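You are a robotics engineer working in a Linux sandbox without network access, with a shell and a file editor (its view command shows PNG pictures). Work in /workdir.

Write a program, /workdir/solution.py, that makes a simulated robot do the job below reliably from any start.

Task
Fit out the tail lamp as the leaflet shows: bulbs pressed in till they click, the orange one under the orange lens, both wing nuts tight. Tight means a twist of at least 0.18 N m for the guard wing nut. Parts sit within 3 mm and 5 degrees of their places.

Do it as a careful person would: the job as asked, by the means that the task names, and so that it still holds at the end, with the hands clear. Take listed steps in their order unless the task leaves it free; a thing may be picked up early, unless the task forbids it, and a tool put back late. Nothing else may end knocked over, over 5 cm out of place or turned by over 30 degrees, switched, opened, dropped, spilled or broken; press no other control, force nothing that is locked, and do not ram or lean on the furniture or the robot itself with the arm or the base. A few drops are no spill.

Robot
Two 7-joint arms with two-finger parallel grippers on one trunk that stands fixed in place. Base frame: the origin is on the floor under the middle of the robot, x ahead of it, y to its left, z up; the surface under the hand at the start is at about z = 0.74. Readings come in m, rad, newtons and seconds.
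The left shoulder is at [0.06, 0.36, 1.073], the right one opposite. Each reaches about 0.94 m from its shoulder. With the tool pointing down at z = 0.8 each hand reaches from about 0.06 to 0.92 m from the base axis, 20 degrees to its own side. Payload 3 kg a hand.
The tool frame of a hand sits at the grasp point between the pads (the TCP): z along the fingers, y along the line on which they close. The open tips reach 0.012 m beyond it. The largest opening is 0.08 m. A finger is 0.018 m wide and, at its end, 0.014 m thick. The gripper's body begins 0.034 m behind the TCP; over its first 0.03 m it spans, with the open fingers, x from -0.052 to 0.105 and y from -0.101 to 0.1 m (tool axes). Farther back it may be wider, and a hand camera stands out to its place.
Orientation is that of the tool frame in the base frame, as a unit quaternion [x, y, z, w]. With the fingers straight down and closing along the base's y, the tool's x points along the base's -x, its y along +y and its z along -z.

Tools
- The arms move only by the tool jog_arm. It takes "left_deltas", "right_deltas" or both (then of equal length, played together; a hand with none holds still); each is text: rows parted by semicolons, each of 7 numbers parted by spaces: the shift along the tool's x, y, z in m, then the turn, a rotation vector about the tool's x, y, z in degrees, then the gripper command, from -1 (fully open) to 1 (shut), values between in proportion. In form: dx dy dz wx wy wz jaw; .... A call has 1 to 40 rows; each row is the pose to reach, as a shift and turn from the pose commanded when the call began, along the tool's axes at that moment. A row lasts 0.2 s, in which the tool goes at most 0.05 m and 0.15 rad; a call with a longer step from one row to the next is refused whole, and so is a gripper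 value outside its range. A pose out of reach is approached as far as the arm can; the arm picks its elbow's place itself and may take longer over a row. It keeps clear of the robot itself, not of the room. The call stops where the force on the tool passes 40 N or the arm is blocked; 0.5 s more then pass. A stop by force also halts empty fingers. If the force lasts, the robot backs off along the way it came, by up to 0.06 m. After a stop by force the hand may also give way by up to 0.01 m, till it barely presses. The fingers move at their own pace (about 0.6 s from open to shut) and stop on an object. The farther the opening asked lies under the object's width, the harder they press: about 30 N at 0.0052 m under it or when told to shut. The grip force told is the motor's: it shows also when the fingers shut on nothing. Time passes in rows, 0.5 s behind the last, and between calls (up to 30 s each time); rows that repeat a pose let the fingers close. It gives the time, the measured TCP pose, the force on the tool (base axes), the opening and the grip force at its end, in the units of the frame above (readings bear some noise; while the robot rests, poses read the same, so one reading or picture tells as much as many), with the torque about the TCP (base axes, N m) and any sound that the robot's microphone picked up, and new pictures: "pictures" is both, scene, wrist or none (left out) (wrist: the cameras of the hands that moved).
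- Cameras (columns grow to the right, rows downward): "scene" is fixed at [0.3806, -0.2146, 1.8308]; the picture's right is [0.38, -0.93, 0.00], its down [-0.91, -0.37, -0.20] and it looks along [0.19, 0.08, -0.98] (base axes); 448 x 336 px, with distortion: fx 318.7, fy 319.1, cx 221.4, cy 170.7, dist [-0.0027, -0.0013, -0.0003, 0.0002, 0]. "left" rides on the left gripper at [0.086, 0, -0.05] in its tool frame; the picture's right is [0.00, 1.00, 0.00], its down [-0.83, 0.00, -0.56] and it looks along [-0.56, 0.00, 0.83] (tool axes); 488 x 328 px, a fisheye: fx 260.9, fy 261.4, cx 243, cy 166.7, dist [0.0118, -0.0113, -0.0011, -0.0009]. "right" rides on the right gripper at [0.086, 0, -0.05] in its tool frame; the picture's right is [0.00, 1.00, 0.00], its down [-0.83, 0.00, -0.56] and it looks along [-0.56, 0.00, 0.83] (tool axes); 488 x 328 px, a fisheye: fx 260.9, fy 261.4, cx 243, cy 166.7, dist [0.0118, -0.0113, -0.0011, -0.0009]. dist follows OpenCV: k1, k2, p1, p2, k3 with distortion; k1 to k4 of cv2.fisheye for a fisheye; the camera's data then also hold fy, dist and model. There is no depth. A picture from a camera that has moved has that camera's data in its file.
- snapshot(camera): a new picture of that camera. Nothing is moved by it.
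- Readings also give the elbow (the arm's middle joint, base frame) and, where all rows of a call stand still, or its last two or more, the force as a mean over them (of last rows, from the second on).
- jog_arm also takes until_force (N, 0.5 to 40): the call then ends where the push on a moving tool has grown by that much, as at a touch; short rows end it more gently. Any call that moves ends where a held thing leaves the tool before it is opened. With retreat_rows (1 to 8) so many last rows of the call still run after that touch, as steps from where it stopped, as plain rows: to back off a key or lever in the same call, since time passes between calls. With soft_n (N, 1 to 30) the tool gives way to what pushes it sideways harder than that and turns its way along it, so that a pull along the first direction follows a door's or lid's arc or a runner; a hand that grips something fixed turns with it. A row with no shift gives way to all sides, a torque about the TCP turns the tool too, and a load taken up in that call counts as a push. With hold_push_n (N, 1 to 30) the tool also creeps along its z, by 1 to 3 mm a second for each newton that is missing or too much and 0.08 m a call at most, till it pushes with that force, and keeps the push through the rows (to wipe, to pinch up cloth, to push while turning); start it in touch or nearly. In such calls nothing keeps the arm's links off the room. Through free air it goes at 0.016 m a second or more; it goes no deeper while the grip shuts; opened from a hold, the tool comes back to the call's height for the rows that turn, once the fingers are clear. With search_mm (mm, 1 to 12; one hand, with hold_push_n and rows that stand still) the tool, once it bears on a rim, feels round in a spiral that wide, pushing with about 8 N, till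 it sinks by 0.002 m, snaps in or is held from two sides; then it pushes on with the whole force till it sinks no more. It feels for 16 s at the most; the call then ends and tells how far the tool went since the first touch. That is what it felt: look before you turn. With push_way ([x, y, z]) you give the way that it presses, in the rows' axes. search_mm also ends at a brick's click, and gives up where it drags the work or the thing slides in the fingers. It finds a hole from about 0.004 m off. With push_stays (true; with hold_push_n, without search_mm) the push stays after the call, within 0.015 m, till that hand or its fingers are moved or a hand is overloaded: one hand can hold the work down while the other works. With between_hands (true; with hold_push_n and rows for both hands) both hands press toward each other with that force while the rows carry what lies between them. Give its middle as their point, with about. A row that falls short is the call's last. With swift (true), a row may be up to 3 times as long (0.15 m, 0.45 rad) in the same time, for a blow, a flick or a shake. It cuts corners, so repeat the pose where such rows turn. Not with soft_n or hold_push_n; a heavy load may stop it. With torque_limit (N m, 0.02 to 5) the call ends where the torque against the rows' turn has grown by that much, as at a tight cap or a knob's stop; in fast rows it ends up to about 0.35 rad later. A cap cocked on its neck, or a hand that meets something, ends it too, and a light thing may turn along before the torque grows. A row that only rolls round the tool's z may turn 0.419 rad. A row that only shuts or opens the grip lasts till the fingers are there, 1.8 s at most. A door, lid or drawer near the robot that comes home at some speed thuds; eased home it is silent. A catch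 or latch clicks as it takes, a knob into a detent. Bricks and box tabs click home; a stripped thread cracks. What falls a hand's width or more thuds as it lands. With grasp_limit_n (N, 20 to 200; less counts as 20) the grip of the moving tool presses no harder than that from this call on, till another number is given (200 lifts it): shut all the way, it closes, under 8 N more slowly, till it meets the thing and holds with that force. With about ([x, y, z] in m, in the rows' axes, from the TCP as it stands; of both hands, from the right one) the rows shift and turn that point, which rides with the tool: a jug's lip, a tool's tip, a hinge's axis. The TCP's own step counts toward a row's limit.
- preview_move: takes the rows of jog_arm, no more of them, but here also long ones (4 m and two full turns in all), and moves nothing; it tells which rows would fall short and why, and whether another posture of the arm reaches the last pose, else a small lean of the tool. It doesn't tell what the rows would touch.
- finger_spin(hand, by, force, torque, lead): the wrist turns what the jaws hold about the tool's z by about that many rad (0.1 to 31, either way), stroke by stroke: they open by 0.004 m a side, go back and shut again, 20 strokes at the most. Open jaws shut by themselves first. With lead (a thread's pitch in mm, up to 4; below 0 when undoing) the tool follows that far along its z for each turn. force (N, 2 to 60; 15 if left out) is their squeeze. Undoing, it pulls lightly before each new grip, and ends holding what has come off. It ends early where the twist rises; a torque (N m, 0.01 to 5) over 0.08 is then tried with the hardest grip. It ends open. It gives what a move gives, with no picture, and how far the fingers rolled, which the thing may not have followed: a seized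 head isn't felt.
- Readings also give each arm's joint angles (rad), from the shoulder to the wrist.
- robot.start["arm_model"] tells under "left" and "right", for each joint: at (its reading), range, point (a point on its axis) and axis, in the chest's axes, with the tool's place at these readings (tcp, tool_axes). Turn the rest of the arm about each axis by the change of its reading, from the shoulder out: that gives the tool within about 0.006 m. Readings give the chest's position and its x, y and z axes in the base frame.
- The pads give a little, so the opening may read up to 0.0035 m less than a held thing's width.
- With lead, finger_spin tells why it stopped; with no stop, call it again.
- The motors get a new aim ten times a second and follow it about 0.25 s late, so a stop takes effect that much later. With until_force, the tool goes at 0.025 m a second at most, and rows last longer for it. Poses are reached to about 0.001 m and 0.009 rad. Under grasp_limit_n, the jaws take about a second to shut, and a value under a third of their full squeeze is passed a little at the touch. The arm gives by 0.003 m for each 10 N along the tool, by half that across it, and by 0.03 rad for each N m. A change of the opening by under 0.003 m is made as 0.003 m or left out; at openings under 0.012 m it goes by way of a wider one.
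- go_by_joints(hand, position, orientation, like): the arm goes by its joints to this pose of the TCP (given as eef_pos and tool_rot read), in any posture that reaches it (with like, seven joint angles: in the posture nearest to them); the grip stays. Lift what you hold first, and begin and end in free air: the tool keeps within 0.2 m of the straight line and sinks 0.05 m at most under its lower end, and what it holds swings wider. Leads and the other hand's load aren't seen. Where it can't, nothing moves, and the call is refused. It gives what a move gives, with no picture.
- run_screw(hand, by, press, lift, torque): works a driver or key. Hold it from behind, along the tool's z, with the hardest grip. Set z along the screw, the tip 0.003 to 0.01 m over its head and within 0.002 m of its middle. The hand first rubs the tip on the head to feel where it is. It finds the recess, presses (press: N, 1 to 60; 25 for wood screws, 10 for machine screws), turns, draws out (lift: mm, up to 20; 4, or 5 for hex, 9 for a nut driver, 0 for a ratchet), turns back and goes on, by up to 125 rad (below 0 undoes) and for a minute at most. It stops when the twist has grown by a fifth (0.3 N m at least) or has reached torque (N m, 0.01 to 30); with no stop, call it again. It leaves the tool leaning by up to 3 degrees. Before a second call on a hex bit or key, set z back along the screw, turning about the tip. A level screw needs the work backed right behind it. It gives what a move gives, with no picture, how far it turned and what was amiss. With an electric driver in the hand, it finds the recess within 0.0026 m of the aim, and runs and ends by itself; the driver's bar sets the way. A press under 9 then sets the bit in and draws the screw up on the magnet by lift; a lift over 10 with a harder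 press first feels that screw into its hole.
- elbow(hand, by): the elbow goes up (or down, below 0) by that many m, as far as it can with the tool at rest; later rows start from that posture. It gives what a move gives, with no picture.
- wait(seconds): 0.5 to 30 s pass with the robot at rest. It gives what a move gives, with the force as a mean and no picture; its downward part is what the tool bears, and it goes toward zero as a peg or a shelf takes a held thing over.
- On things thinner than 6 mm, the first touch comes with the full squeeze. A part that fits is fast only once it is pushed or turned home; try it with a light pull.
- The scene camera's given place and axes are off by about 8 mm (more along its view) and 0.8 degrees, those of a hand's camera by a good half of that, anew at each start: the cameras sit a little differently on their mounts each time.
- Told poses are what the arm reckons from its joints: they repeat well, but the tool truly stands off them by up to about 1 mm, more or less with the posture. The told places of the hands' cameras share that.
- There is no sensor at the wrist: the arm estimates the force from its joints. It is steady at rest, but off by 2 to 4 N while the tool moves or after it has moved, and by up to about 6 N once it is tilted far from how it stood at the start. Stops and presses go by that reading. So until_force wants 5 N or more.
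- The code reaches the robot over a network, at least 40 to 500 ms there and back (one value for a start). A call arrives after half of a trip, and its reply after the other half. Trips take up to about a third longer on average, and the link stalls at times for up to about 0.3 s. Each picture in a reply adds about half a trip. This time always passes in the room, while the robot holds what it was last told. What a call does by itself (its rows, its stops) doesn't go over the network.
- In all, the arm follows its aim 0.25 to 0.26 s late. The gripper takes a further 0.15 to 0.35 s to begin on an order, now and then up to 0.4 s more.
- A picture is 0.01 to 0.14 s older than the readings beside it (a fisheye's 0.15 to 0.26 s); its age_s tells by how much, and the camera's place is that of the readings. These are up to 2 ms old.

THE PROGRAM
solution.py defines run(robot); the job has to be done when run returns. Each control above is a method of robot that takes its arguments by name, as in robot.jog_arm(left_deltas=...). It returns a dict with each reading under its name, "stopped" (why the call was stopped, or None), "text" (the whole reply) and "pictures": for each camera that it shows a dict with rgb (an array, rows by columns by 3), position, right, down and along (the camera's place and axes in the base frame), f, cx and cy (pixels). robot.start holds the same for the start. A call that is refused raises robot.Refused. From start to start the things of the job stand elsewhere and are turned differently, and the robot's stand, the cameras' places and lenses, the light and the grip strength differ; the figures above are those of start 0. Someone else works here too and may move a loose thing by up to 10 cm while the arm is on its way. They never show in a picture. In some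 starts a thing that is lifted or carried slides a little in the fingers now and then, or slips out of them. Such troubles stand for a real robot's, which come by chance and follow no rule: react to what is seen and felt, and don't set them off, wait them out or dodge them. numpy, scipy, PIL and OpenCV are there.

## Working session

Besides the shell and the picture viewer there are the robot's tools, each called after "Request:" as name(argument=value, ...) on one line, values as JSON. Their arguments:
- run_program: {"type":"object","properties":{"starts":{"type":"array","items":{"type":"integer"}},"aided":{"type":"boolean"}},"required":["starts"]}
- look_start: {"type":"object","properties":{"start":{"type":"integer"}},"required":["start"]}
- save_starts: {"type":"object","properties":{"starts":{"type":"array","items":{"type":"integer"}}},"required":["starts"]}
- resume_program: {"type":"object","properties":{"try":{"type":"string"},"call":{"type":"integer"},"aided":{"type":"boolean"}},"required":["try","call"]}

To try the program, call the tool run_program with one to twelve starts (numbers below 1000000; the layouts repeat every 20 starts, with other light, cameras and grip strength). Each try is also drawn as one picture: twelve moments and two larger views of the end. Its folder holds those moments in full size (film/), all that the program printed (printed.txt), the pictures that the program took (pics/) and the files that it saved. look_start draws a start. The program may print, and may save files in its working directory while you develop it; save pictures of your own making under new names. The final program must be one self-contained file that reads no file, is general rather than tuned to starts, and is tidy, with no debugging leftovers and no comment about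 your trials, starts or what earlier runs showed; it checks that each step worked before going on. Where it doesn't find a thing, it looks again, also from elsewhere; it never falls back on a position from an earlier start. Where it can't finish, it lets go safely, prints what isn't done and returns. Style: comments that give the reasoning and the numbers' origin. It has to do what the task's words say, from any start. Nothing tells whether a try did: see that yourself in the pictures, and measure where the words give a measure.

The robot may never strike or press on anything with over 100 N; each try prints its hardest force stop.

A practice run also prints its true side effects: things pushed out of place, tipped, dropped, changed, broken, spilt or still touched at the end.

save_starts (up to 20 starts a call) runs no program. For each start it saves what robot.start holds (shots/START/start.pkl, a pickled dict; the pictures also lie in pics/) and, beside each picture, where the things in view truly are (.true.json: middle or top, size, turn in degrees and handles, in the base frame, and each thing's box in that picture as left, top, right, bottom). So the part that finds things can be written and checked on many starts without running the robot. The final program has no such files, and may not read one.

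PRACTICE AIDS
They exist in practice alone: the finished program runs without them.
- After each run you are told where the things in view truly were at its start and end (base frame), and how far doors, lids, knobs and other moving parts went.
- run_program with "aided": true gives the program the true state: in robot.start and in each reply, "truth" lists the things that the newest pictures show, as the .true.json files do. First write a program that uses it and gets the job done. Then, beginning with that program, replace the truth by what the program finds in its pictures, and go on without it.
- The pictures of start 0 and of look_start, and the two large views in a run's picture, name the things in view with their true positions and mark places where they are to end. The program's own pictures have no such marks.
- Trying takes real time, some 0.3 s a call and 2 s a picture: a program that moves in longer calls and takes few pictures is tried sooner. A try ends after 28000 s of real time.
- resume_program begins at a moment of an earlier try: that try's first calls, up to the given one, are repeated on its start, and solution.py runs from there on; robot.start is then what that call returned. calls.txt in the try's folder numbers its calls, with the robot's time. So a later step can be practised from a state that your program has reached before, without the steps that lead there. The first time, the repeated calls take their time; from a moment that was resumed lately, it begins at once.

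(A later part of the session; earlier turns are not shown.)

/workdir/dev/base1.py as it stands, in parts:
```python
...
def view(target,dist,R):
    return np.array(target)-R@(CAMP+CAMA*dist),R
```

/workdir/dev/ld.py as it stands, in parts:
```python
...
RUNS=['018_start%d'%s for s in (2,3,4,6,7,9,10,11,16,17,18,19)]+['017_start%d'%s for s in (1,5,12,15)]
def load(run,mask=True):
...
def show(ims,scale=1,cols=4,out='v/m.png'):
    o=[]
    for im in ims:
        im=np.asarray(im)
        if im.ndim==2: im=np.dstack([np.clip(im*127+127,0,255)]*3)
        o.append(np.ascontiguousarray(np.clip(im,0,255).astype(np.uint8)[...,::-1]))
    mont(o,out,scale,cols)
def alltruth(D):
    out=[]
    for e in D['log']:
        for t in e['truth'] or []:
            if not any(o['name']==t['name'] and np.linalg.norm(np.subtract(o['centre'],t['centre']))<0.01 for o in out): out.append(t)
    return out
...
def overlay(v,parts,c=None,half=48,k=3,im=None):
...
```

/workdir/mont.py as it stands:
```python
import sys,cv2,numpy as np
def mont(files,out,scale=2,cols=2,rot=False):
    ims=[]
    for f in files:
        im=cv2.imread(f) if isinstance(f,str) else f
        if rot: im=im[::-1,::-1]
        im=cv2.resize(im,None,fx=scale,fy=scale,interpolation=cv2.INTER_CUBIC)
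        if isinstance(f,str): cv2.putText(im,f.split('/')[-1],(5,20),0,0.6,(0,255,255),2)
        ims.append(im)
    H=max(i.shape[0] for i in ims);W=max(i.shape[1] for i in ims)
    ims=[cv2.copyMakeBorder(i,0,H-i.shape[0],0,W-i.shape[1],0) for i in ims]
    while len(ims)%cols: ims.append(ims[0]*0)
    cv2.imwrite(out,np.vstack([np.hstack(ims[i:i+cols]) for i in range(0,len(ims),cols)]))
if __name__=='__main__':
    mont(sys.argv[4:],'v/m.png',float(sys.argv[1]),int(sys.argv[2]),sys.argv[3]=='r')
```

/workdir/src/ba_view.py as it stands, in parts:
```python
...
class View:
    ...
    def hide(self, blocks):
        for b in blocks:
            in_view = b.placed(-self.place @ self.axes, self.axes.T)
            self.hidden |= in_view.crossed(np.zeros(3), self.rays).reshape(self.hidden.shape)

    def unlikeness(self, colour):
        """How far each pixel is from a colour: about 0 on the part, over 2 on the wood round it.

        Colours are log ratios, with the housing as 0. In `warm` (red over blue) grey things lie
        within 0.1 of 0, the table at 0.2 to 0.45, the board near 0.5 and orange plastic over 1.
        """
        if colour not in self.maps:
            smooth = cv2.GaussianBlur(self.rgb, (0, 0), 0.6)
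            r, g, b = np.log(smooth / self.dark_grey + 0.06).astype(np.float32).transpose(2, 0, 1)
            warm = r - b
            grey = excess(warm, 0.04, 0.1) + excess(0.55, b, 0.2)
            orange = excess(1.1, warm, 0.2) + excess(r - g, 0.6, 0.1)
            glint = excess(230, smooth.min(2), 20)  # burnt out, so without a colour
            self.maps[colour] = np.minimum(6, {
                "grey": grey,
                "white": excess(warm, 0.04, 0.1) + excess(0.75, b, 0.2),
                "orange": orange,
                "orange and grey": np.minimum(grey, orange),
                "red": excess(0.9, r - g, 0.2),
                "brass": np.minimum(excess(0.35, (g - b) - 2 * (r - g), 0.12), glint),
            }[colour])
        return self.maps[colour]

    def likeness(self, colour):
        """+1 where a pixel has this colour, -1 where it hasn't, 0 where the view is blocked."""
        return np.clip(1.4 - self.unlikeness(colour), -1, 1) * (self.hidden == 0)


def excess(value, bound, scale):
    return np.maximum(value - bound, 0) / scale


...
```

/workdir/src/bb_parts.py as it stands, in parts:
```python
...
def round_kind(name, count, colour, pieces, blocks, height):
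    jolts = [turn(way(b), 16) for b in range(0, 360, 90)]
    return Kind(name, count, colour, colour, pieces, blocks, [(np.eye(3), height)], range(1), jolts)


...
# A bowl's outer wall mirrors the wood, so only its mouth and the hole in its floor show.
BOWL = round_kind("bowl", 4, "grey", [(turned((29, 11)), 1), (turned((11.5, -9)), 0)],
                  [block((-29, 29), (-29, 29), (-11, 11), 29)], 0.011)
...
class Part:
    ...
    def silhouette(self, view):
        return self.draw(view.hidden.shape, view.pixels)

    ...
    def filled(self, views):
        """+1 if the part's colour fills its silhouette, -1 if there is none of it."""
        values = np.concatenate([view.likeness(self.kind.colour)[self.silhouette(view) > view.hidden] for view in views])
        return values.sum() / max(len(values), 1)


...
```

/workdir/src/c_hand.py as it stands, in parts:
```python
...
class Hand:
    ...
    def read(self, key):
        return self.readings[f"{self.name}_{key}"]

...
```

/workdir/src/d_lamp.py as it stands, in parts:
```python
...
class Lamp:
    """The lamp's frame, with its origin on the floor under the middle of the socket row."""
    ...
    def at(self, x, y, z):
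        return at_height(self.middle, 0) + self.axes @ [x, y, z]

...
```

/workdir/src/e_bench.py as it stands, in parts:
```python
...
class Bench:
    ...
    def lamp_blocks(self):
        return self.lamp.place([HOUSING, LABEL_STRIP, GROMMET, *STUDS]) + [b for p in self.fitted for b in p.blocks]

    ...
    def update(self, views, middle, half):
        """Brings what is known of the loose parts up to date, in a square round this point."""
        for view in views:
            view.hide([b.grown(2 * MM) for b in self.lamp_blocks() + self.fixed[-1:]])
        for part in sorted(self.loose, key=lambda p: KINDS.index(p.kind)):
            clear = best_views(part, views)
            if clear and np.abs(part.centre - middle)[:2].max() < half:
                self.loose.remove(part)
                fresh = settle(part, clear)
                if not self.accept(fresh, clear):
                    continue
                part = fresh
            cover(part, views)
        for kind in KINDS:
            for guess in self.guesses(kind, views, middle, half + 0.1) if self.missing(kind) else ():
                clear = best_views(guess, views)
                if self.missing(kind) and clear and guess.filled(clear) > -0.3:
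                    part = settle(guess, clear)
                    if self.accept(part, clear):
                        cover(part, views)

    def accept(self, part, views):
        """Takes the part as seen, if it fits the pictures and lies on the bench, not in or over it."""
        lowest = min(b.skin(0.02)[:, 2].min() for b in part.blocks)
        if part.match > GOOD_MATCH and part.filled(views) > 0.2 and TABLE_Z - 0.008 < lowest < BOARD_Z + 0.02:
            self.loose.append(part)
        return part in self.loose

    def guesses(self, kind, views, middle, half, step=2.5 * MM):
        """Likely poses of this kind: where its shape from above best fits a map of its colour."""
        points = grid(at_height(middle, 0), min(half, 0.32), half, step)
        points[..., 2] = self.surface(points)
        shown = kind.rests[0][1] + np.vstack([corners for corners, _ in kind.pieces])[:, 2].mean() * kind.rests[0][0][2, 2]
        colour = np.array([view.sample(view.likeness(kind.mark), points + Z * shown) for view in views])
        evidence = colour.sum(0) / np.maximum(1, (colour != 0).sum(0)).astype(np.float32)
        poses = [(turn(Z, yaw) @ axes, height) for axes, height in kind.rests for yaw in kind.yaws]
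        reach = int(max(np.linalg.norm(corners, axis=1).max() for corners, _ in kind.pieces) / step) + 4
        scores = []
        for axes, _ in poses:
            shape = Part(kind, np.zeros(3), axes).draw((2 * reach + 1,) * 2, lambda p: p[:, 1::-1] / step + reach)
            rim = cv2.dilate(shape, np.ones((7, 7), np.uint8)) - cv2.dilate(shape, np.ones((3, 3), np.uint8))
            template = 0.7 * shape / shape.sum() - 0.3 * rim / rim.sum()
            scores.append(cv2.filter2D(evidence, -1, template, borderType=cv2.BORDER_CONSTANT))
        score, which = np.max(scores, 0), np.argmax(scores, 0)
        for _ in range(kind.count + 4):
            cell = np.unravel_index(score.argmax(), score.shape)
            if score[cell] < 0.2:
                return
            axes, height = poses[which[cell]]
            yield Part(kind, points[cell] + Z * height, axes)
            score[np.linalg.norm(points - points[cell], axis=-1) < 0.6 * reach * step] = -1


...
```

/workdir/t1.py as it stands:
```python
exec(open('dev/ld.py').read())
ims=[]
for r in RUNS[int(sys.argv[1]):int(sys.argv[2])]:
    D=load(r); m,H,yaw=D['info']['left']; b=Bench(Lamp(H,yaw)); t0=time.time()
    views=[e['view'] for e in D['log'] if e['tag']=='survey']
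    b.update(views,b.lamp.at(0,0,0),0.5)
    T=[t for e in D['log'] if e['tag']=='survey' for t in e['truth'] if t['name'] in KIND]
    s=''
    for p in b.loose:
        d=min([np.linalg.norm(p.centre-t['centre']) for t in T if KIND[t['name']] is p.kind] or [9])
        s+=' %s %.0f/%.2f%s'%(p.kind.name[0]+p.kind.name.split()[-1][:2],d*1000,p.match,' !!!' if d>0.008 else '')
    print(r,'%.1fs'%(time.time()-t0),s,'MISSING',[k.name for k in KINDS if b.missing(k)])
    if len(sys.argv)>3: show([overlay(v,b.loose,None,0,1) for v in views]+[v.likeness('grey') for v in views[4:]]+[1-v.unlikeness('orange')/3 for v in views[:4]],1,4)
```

View /workdir/v/m.png

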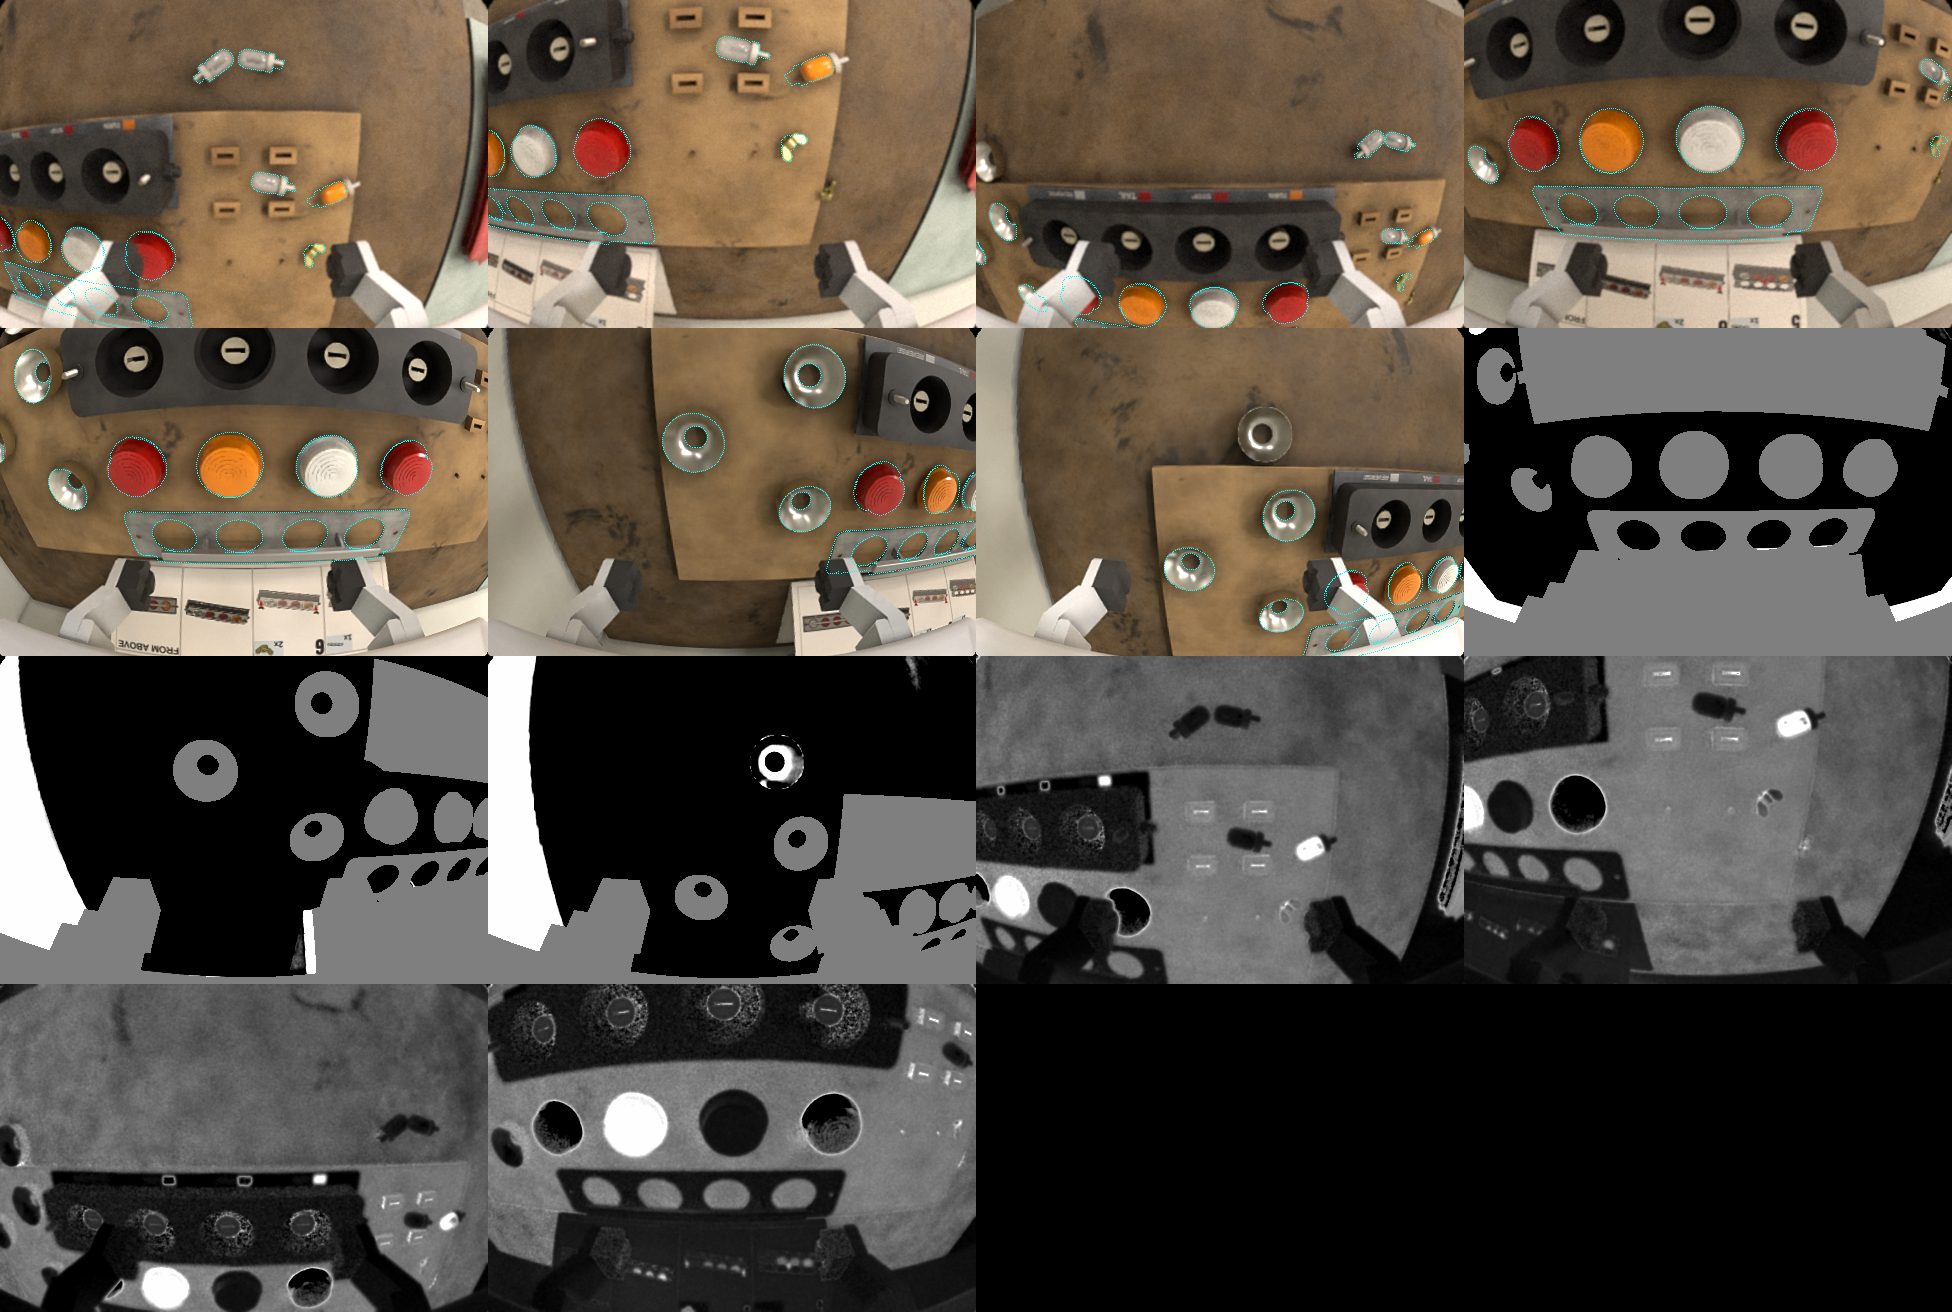

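```bash
cd /workdir && python - <<'E'
s=open('src/ba_view.py').read()
s=s.replace('''            orange = excess(1.1, warm, 0.2) + excess(r - g, 0.6, 0.1)
''','''            orange = excess(1.25, warm, 0.28) + excess(r - g, 0.62, 0.1)
''')
s=s.replace('''                "orange and grey": np.minimum(grey, orange),
''','''                "orange and grey": cv2.morphologyEx(np.minimum(grey, orange), cv2.MORPH_OPEN, np.ones((4, 4))[:3, :3]),
                "mirror": excess(warm, 0.08, 0.1) + excess(0.4, b, 0.4),
''').replace("np.ones((4, 4))[:3, :3]","np.ones((3, 3))")
open('src/ba_view.py','w').write(s)
s=open('src/bb_parts.py').read()
s=s.replace('round_kind("bowl", 4, "grey"','round_kind("bowl", 4, "mirror"')
s=s.replace('''        """+1 if the part's colour fills its silhouette, -1 if there is none of it."""
        values = np.concatenate([view.likeness(self.kind.colour)[self.silhouette(view) > view.hidden] for view in views])
''','''        """+1 if the colour that marks its kind fills the part's silhouette, -1 if there is none of it."""
        values = np.concatenate([view.likeness(self.kind.mark)[self.silhouette(view) > view.hidden] for view in views])
''')
open('src/bb_parts.py','w').write(s)
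s=open('src/e_bench.py').read()
s=s.replace("view.likeness(kind.mark), points","view.likeness(kind.colour), points").replace("guess.filled(clear) > -0.3","guess.filled(clear) > -0.5").replace("part.filled(views) > 0.2","part.filled(views) > -0.1").replace("score[cell] < 0.2","score[cell] < 0.0").replace("range(kind.count + 4)","range(12)")
open('src/e_bench.py','w').write(s)
E
python t1.py 0 16; cat > t2.py <<'E'
exec(open('dev/ld.py').read())
ims=[]
for r in RUNS[:8]:
    D=load(r,False); m,H,yaw=D['info']['left']; b=Bench(Lamp(H,yaw))
    for v in [e['view'] for e in D['log'] if e['tag']=='survey'][1::4]:
        v.hide(b.fixed+b.lamp_blocks()); im=v.rgb.copy(); im[v.hidden>0]=im[v.hidden>0]*0.7+[0,60,0]; ims.append(im)
show(ims,1,4)
E
python t2.py
```

```text
018_start2 3.1s  rle 2/0.85 rle 1/0.86 ole 3/0.84 ggu 2/0.76 wle 2/0.83 bbo 1/0.89 bbo 2/0.92 bbo 2/0.93 bbo 1/0.88 obu 2/0.70 cbu 2/0.94 cbu 2/0.94 cbu 1/0.91 wnu 2/0.87 wnu 2/0.87 MISSING []
018_start3 2.9s  rle 1/0.86 rle 2/0.86 ole 9/0.79 !!! ggu 2/0.76 wle 5/0.85 bbo 2/0.92 bbo 2/0.91 bbo 4/0.93 bbo 3/0.86 obu 2/0.73 cbu 1/0.88 cbu 1/0.93 cbu 1/0.90 wnu 2/0.87 wnu 2/0.91 MISSING []
018_start4 2.9s  rle 2/0.85 rle 1/0.86 ole 5/0.82 ggu 2/0.76 wle 3/0.83 bbo 1/0.86 bbo 4/0.87 bbo 1/0.87 bbo 3/0.84 obu 6/0.92 cbu 1/0.93 cbu 1/0.91 cbu 2/0.89 wnu 3/0.85 wnu 7/0.87 MISSING []
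018_start6 3.3s  rle 1/0.81 rle 1/0.87 ole 4/0.82 ggu 1/0.74 wle 4/0.81 bbo 5/0.95 bbo 1/0.94 bbo 1/0.90 bbo 1/0.93 cbu 1/0.83 cbu 2/0.92 cbu 2/0.82 wnu 2/0.89 wnu 1/0.90 MISSING ['orange bulb']
018_start7 3.3s  rle 1/0.83 rle 2/0.85 ole 4/0.84 ggu 2/0.81 wle 3/0.84 bbo 2/0.78 bbo 1/0.84 bbo 6/0.83 bbo 1/0.77 obu 5/0.82 cbu 2/0.90 cbu 2/0.87 cbu 2/0.90 wnu 4/0.87 wnu 1/0.87 MISSING []
018_start9 3.5s  rle 1/0.84 rle 2/0.83 ole 7/0.82 ggu 0/0.78 wle 3/0.85 bbo 2/0.92 bbo 2/0.90 bbo 1/0.92 bbo 1/0.86 obu 4/0.84 cbu 3/0.82 cbu 4/0.87 cbu 2/0.80 wnu 6/0.76 wnu 3/0.68 MISSING []
018_start10 3.1s  rle 2/0.85 rle 2/0.80 ole 8/0.78 ggu 1/0.73 wle 4/0.80 bbo 2/0.90 bbo 3/0.92 bbo 1/0.87 bbo 1/0.92 obu 2/0.78 cbu 1/0.94 cbu 1/0.87 cbu 2/0.85 wnu 2/0.94 wnu 2/0.90 MISSING []
018_start11 3.2s  rle 3/0.85 rle 1/0.85 ole 7/0.77 ggu 5/0.66 wle 5/0.83 bbo 1/0.89 bbo 3/0.92 bbo 2/0.88 bbo 2/0.91 obu 2/0.80 cbu 2/0.83 cbu 2/0.85 cbu 4/0.86 wnu 5/0.93 wnu 2/0.76 MISSING []
018_start16 3.5s  rle 2/0.78 rle 0/0.83 ole 6/0.85 ggu 1/0.77 wle 5/0.81 bbo 0/0.85 bbo 0/0.89 bbo 1/0.88 bbo 1/0.90 obu 3/0.71 cbu 2/0.76 cbu 1/0.85 cbu 1/0.87 wnu 2/0.87 wnu 7/0.58 MISSING []
018_start17 3.6s  rle 0/0.85 rle 1/0.84 ole 3/0.85 ggu 2/0.81 wle 3/0.81 bbo 1/0.85 bbo 1/0.77 bbo 1/0.87 bbo 1/0.74 obu 1/0.71 cbu 1/0.88 cbu 2/0.92 cbu 2/0.85 wnu 3/0.85 wnu 3/0.62 MISSING []
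018_start18 3.4s  rle 1/0.86 rle 0/0.83 ole 3/0.84 ggu 1/0.76 wle 2/0.87 bbo 0/0.81 bbo 1/0.84 bbo 2/0.85 bbo 1/0.87 obu 3/0.82 cbu 2/0.85 cbu 4/0.80 cbu 4/0.85 wnu 1/0.87 wnu 1/0.92 MISSING []
018_start19 3.2s  rle 1/0.85 rle 1/0.85 ole 4/0.87 ggu 1/0.80 wle 2/0.84 bbo 1/0.93 bbo 1/0.91 bbo 0/0.86 bbo 3/0.87 obu 1/0.85 cbu 2/0.87 cbu 2/0.88 cbu 1/0.87 wnu 2/0.87 wnu 1/0.86 MISSING []
017_start1 4.0s  rle 5/0.78 rle 1/0.70 ole 2/0.85 ggu 2/0.73 wle 2/0.84 bbo 2/0.82 bbo 2/0.78 bbo 3/0.86 bbo 1/0.68 obu 1/0.70 cbu 0/0.81 cbu 2/0.82 cbu 2/0.82 wnu 3/0.87 wnu 1/0.79 MISSING []
017_start5 3.6s  rle 1/0.85 rle 1/0.70 ole 3/0.85 ggu 2/0.76 wle 4/0.85 bbo 4/0.88 bbo 3/0.89 bbo 6/0.90 bbo 3/0.86 obu 2/0.76 cbu 6/0.86 cbu 4/0.79 cbu 4/0.85 wnu 2/0.82 wnu 2/0.88 MISSING []
017_start12 3.4s  rle 1/0.82 rle 1/0.83 ole 3/0.84 ggu 2/0.74 wle 2/0.82 bbo 2/0.86 bbo 2/0.92 bbo 1/0.95 bbo 1/0.86 obu 4/0.71 cbu 1/0.88 cbu 1/0.95 cbu 588/0.89 !!! wnu 4/0.84 wnu 1/0.79 MISSING []
017_start15 3.3s  rle 2/0.85 rle 3/0.85 ole 5/0.84 ggu 1/0.76 wle 4/0.86 bbo 1/0.88 bbo 1/0.86 bbo 4/0.92 bbo 4/0.81 obu 2/0.76 cbu 0/0.92 cbu 1/0.93 cbu 2/0.85 wnu 7/0.84 wnu 3/0.90 MISSING []
```

View /workdir/v/m.png

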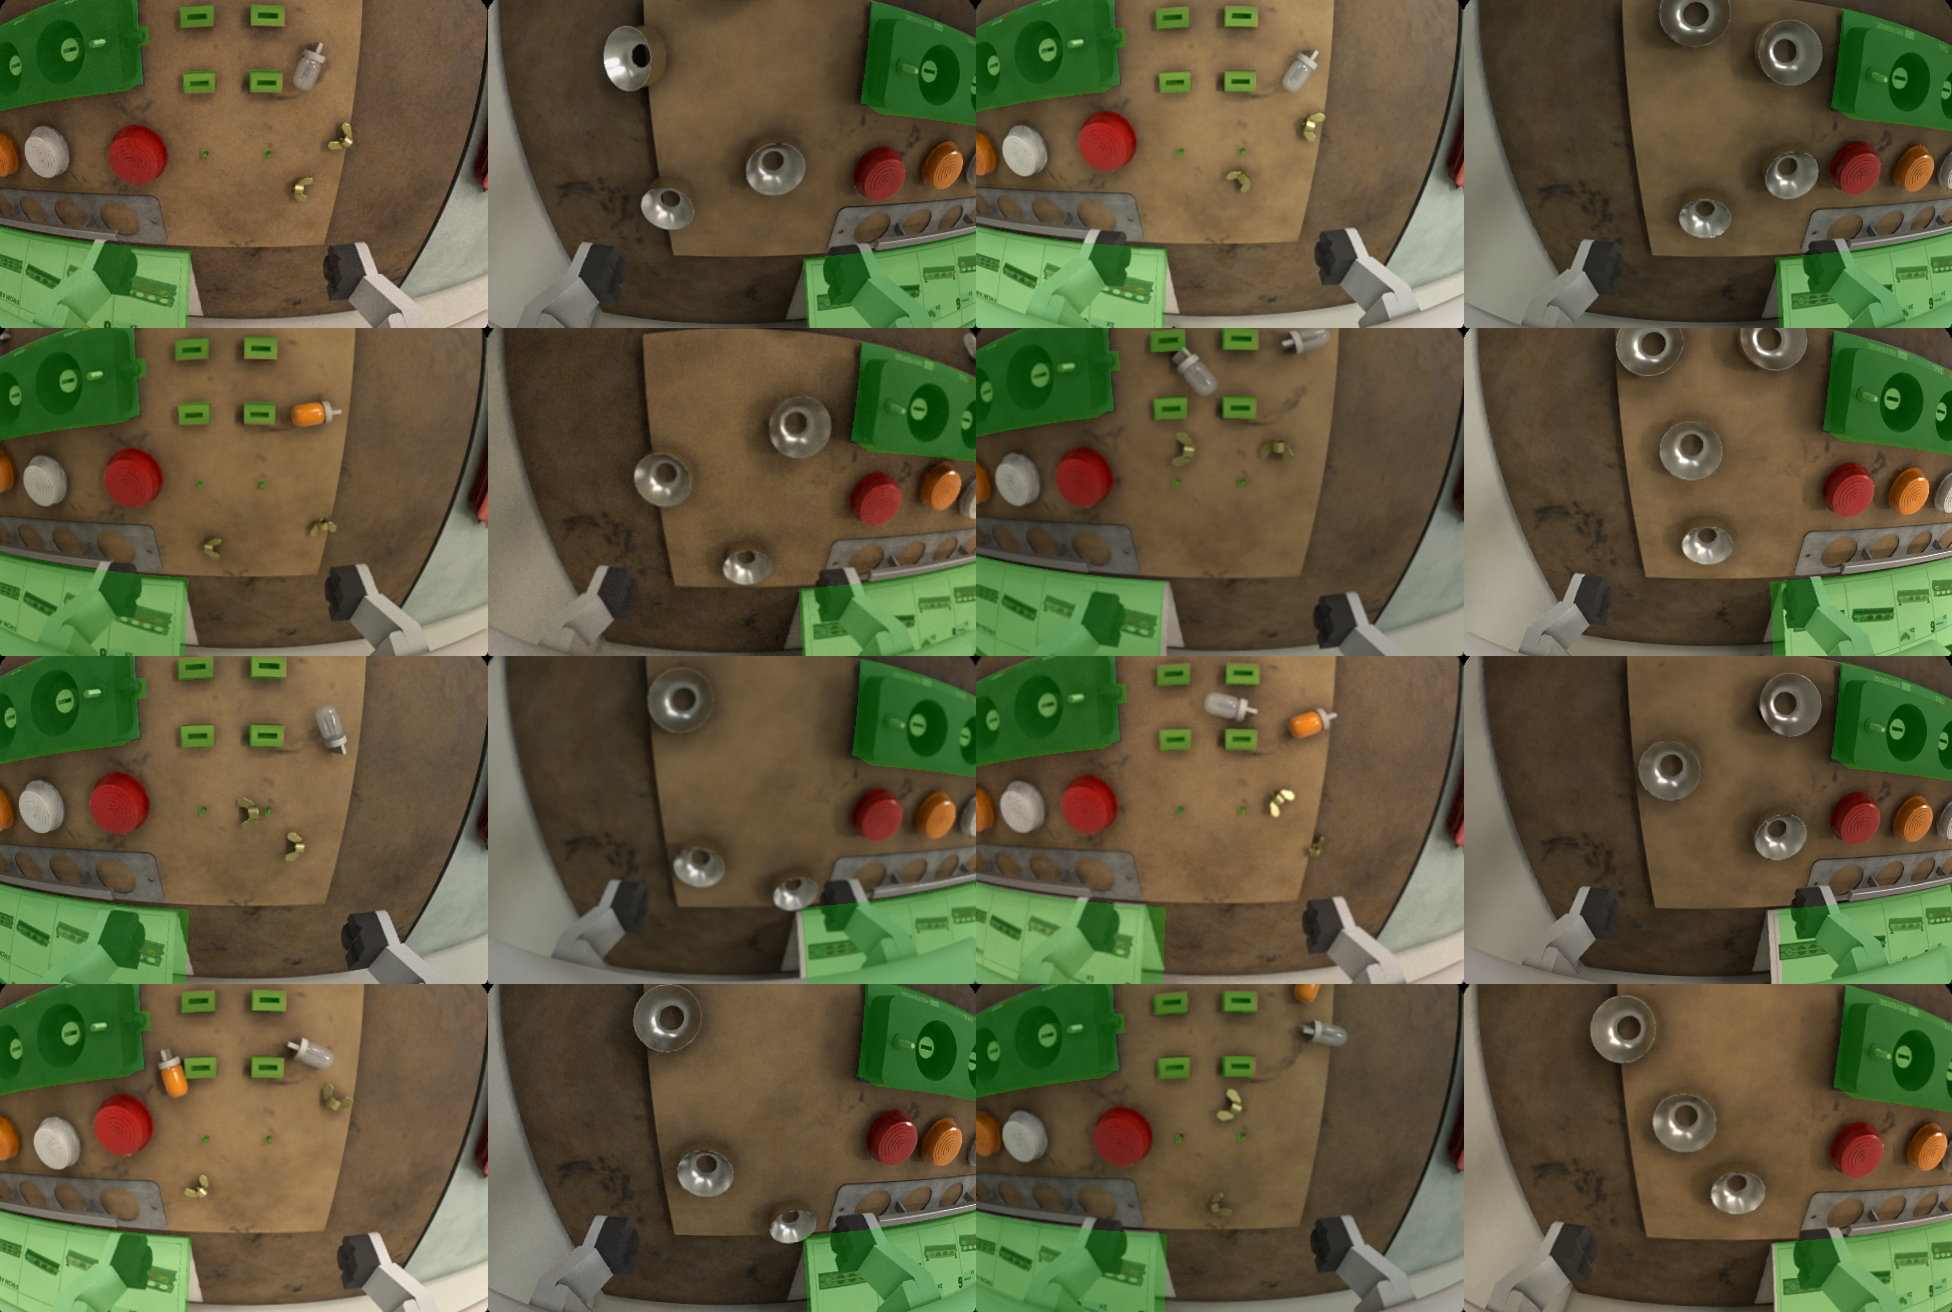

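```bash
cd /workdir && cat > t2.py <<'E'
exec(open('dev/ld.py').read())
ims=[]
for r in ('018_start6','017_start12'):
    D=load(r); m,H,yaw=D['info']['left']; b=Bench(Lamp(H,yaw))
    views=[e['view'] for e in D['log'] if e['tag']=='survey']
    acc=b.accept
    def a(p,v):
        ok=acc(p,v)
        if 'bulb' in p.kind.name: print(p.kind.name,p.centre,'%.2f %.2f'%(p.match,p.filled(v)),ok,len(v))
        return ok
    b.accept=a
    b.update(views,b.lamp.at(0,0,0),0.5)
    print([(t['name'],t['centre']) for t in alltruth(D) if 'bulb' in t['name']])
    ims+=[overlay(v,b.loose,None,0,1) for v in views]+[views[0].likeness('orange and grey')]
show(ims,1,4)
E
python t2.py
```

```text
orange bulb [0.491 0.35  0.752] 0.75 -0.10 False 2
clear bulb [0.503 0.2   0.75 ] 0.83 0.84 True 2
clear bulb [0.619 0.293 0.763] 0.92 0.65 True 2
clear bulb [0.585 0.387 0.762] 0.82 0.62 True 2
[('orange bulb', [0.493, 0.349, 0.75]), ('clear bulb', [0.619, 0.292, 0.762]), ('clear bulb', [0.503, 0.2, 0.75]), ('clear bulb', [0.586, 0.385, 0.762])]
orange bulb [0.578 0.313 0.759] 0.71 0.15 True 2
clear bulb [0.568 0.269 0.751] 0.88 0.83 True 2
clear bulb [0.562 0.028 0.75 ] 0.95 0.82 True 2
clear bulb [ 0.822 -0.499  0.751] 0.89 0.73 True 1
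[('orange bulb', [0.579, 0.315, 0.756]), ('clear bulb', [0.561, 0.028, 0.75]), ('clear bulb', [0.568, 0.269, 0.75]), ('clear bulb', [0.586, 0.217, 0.757])]
```

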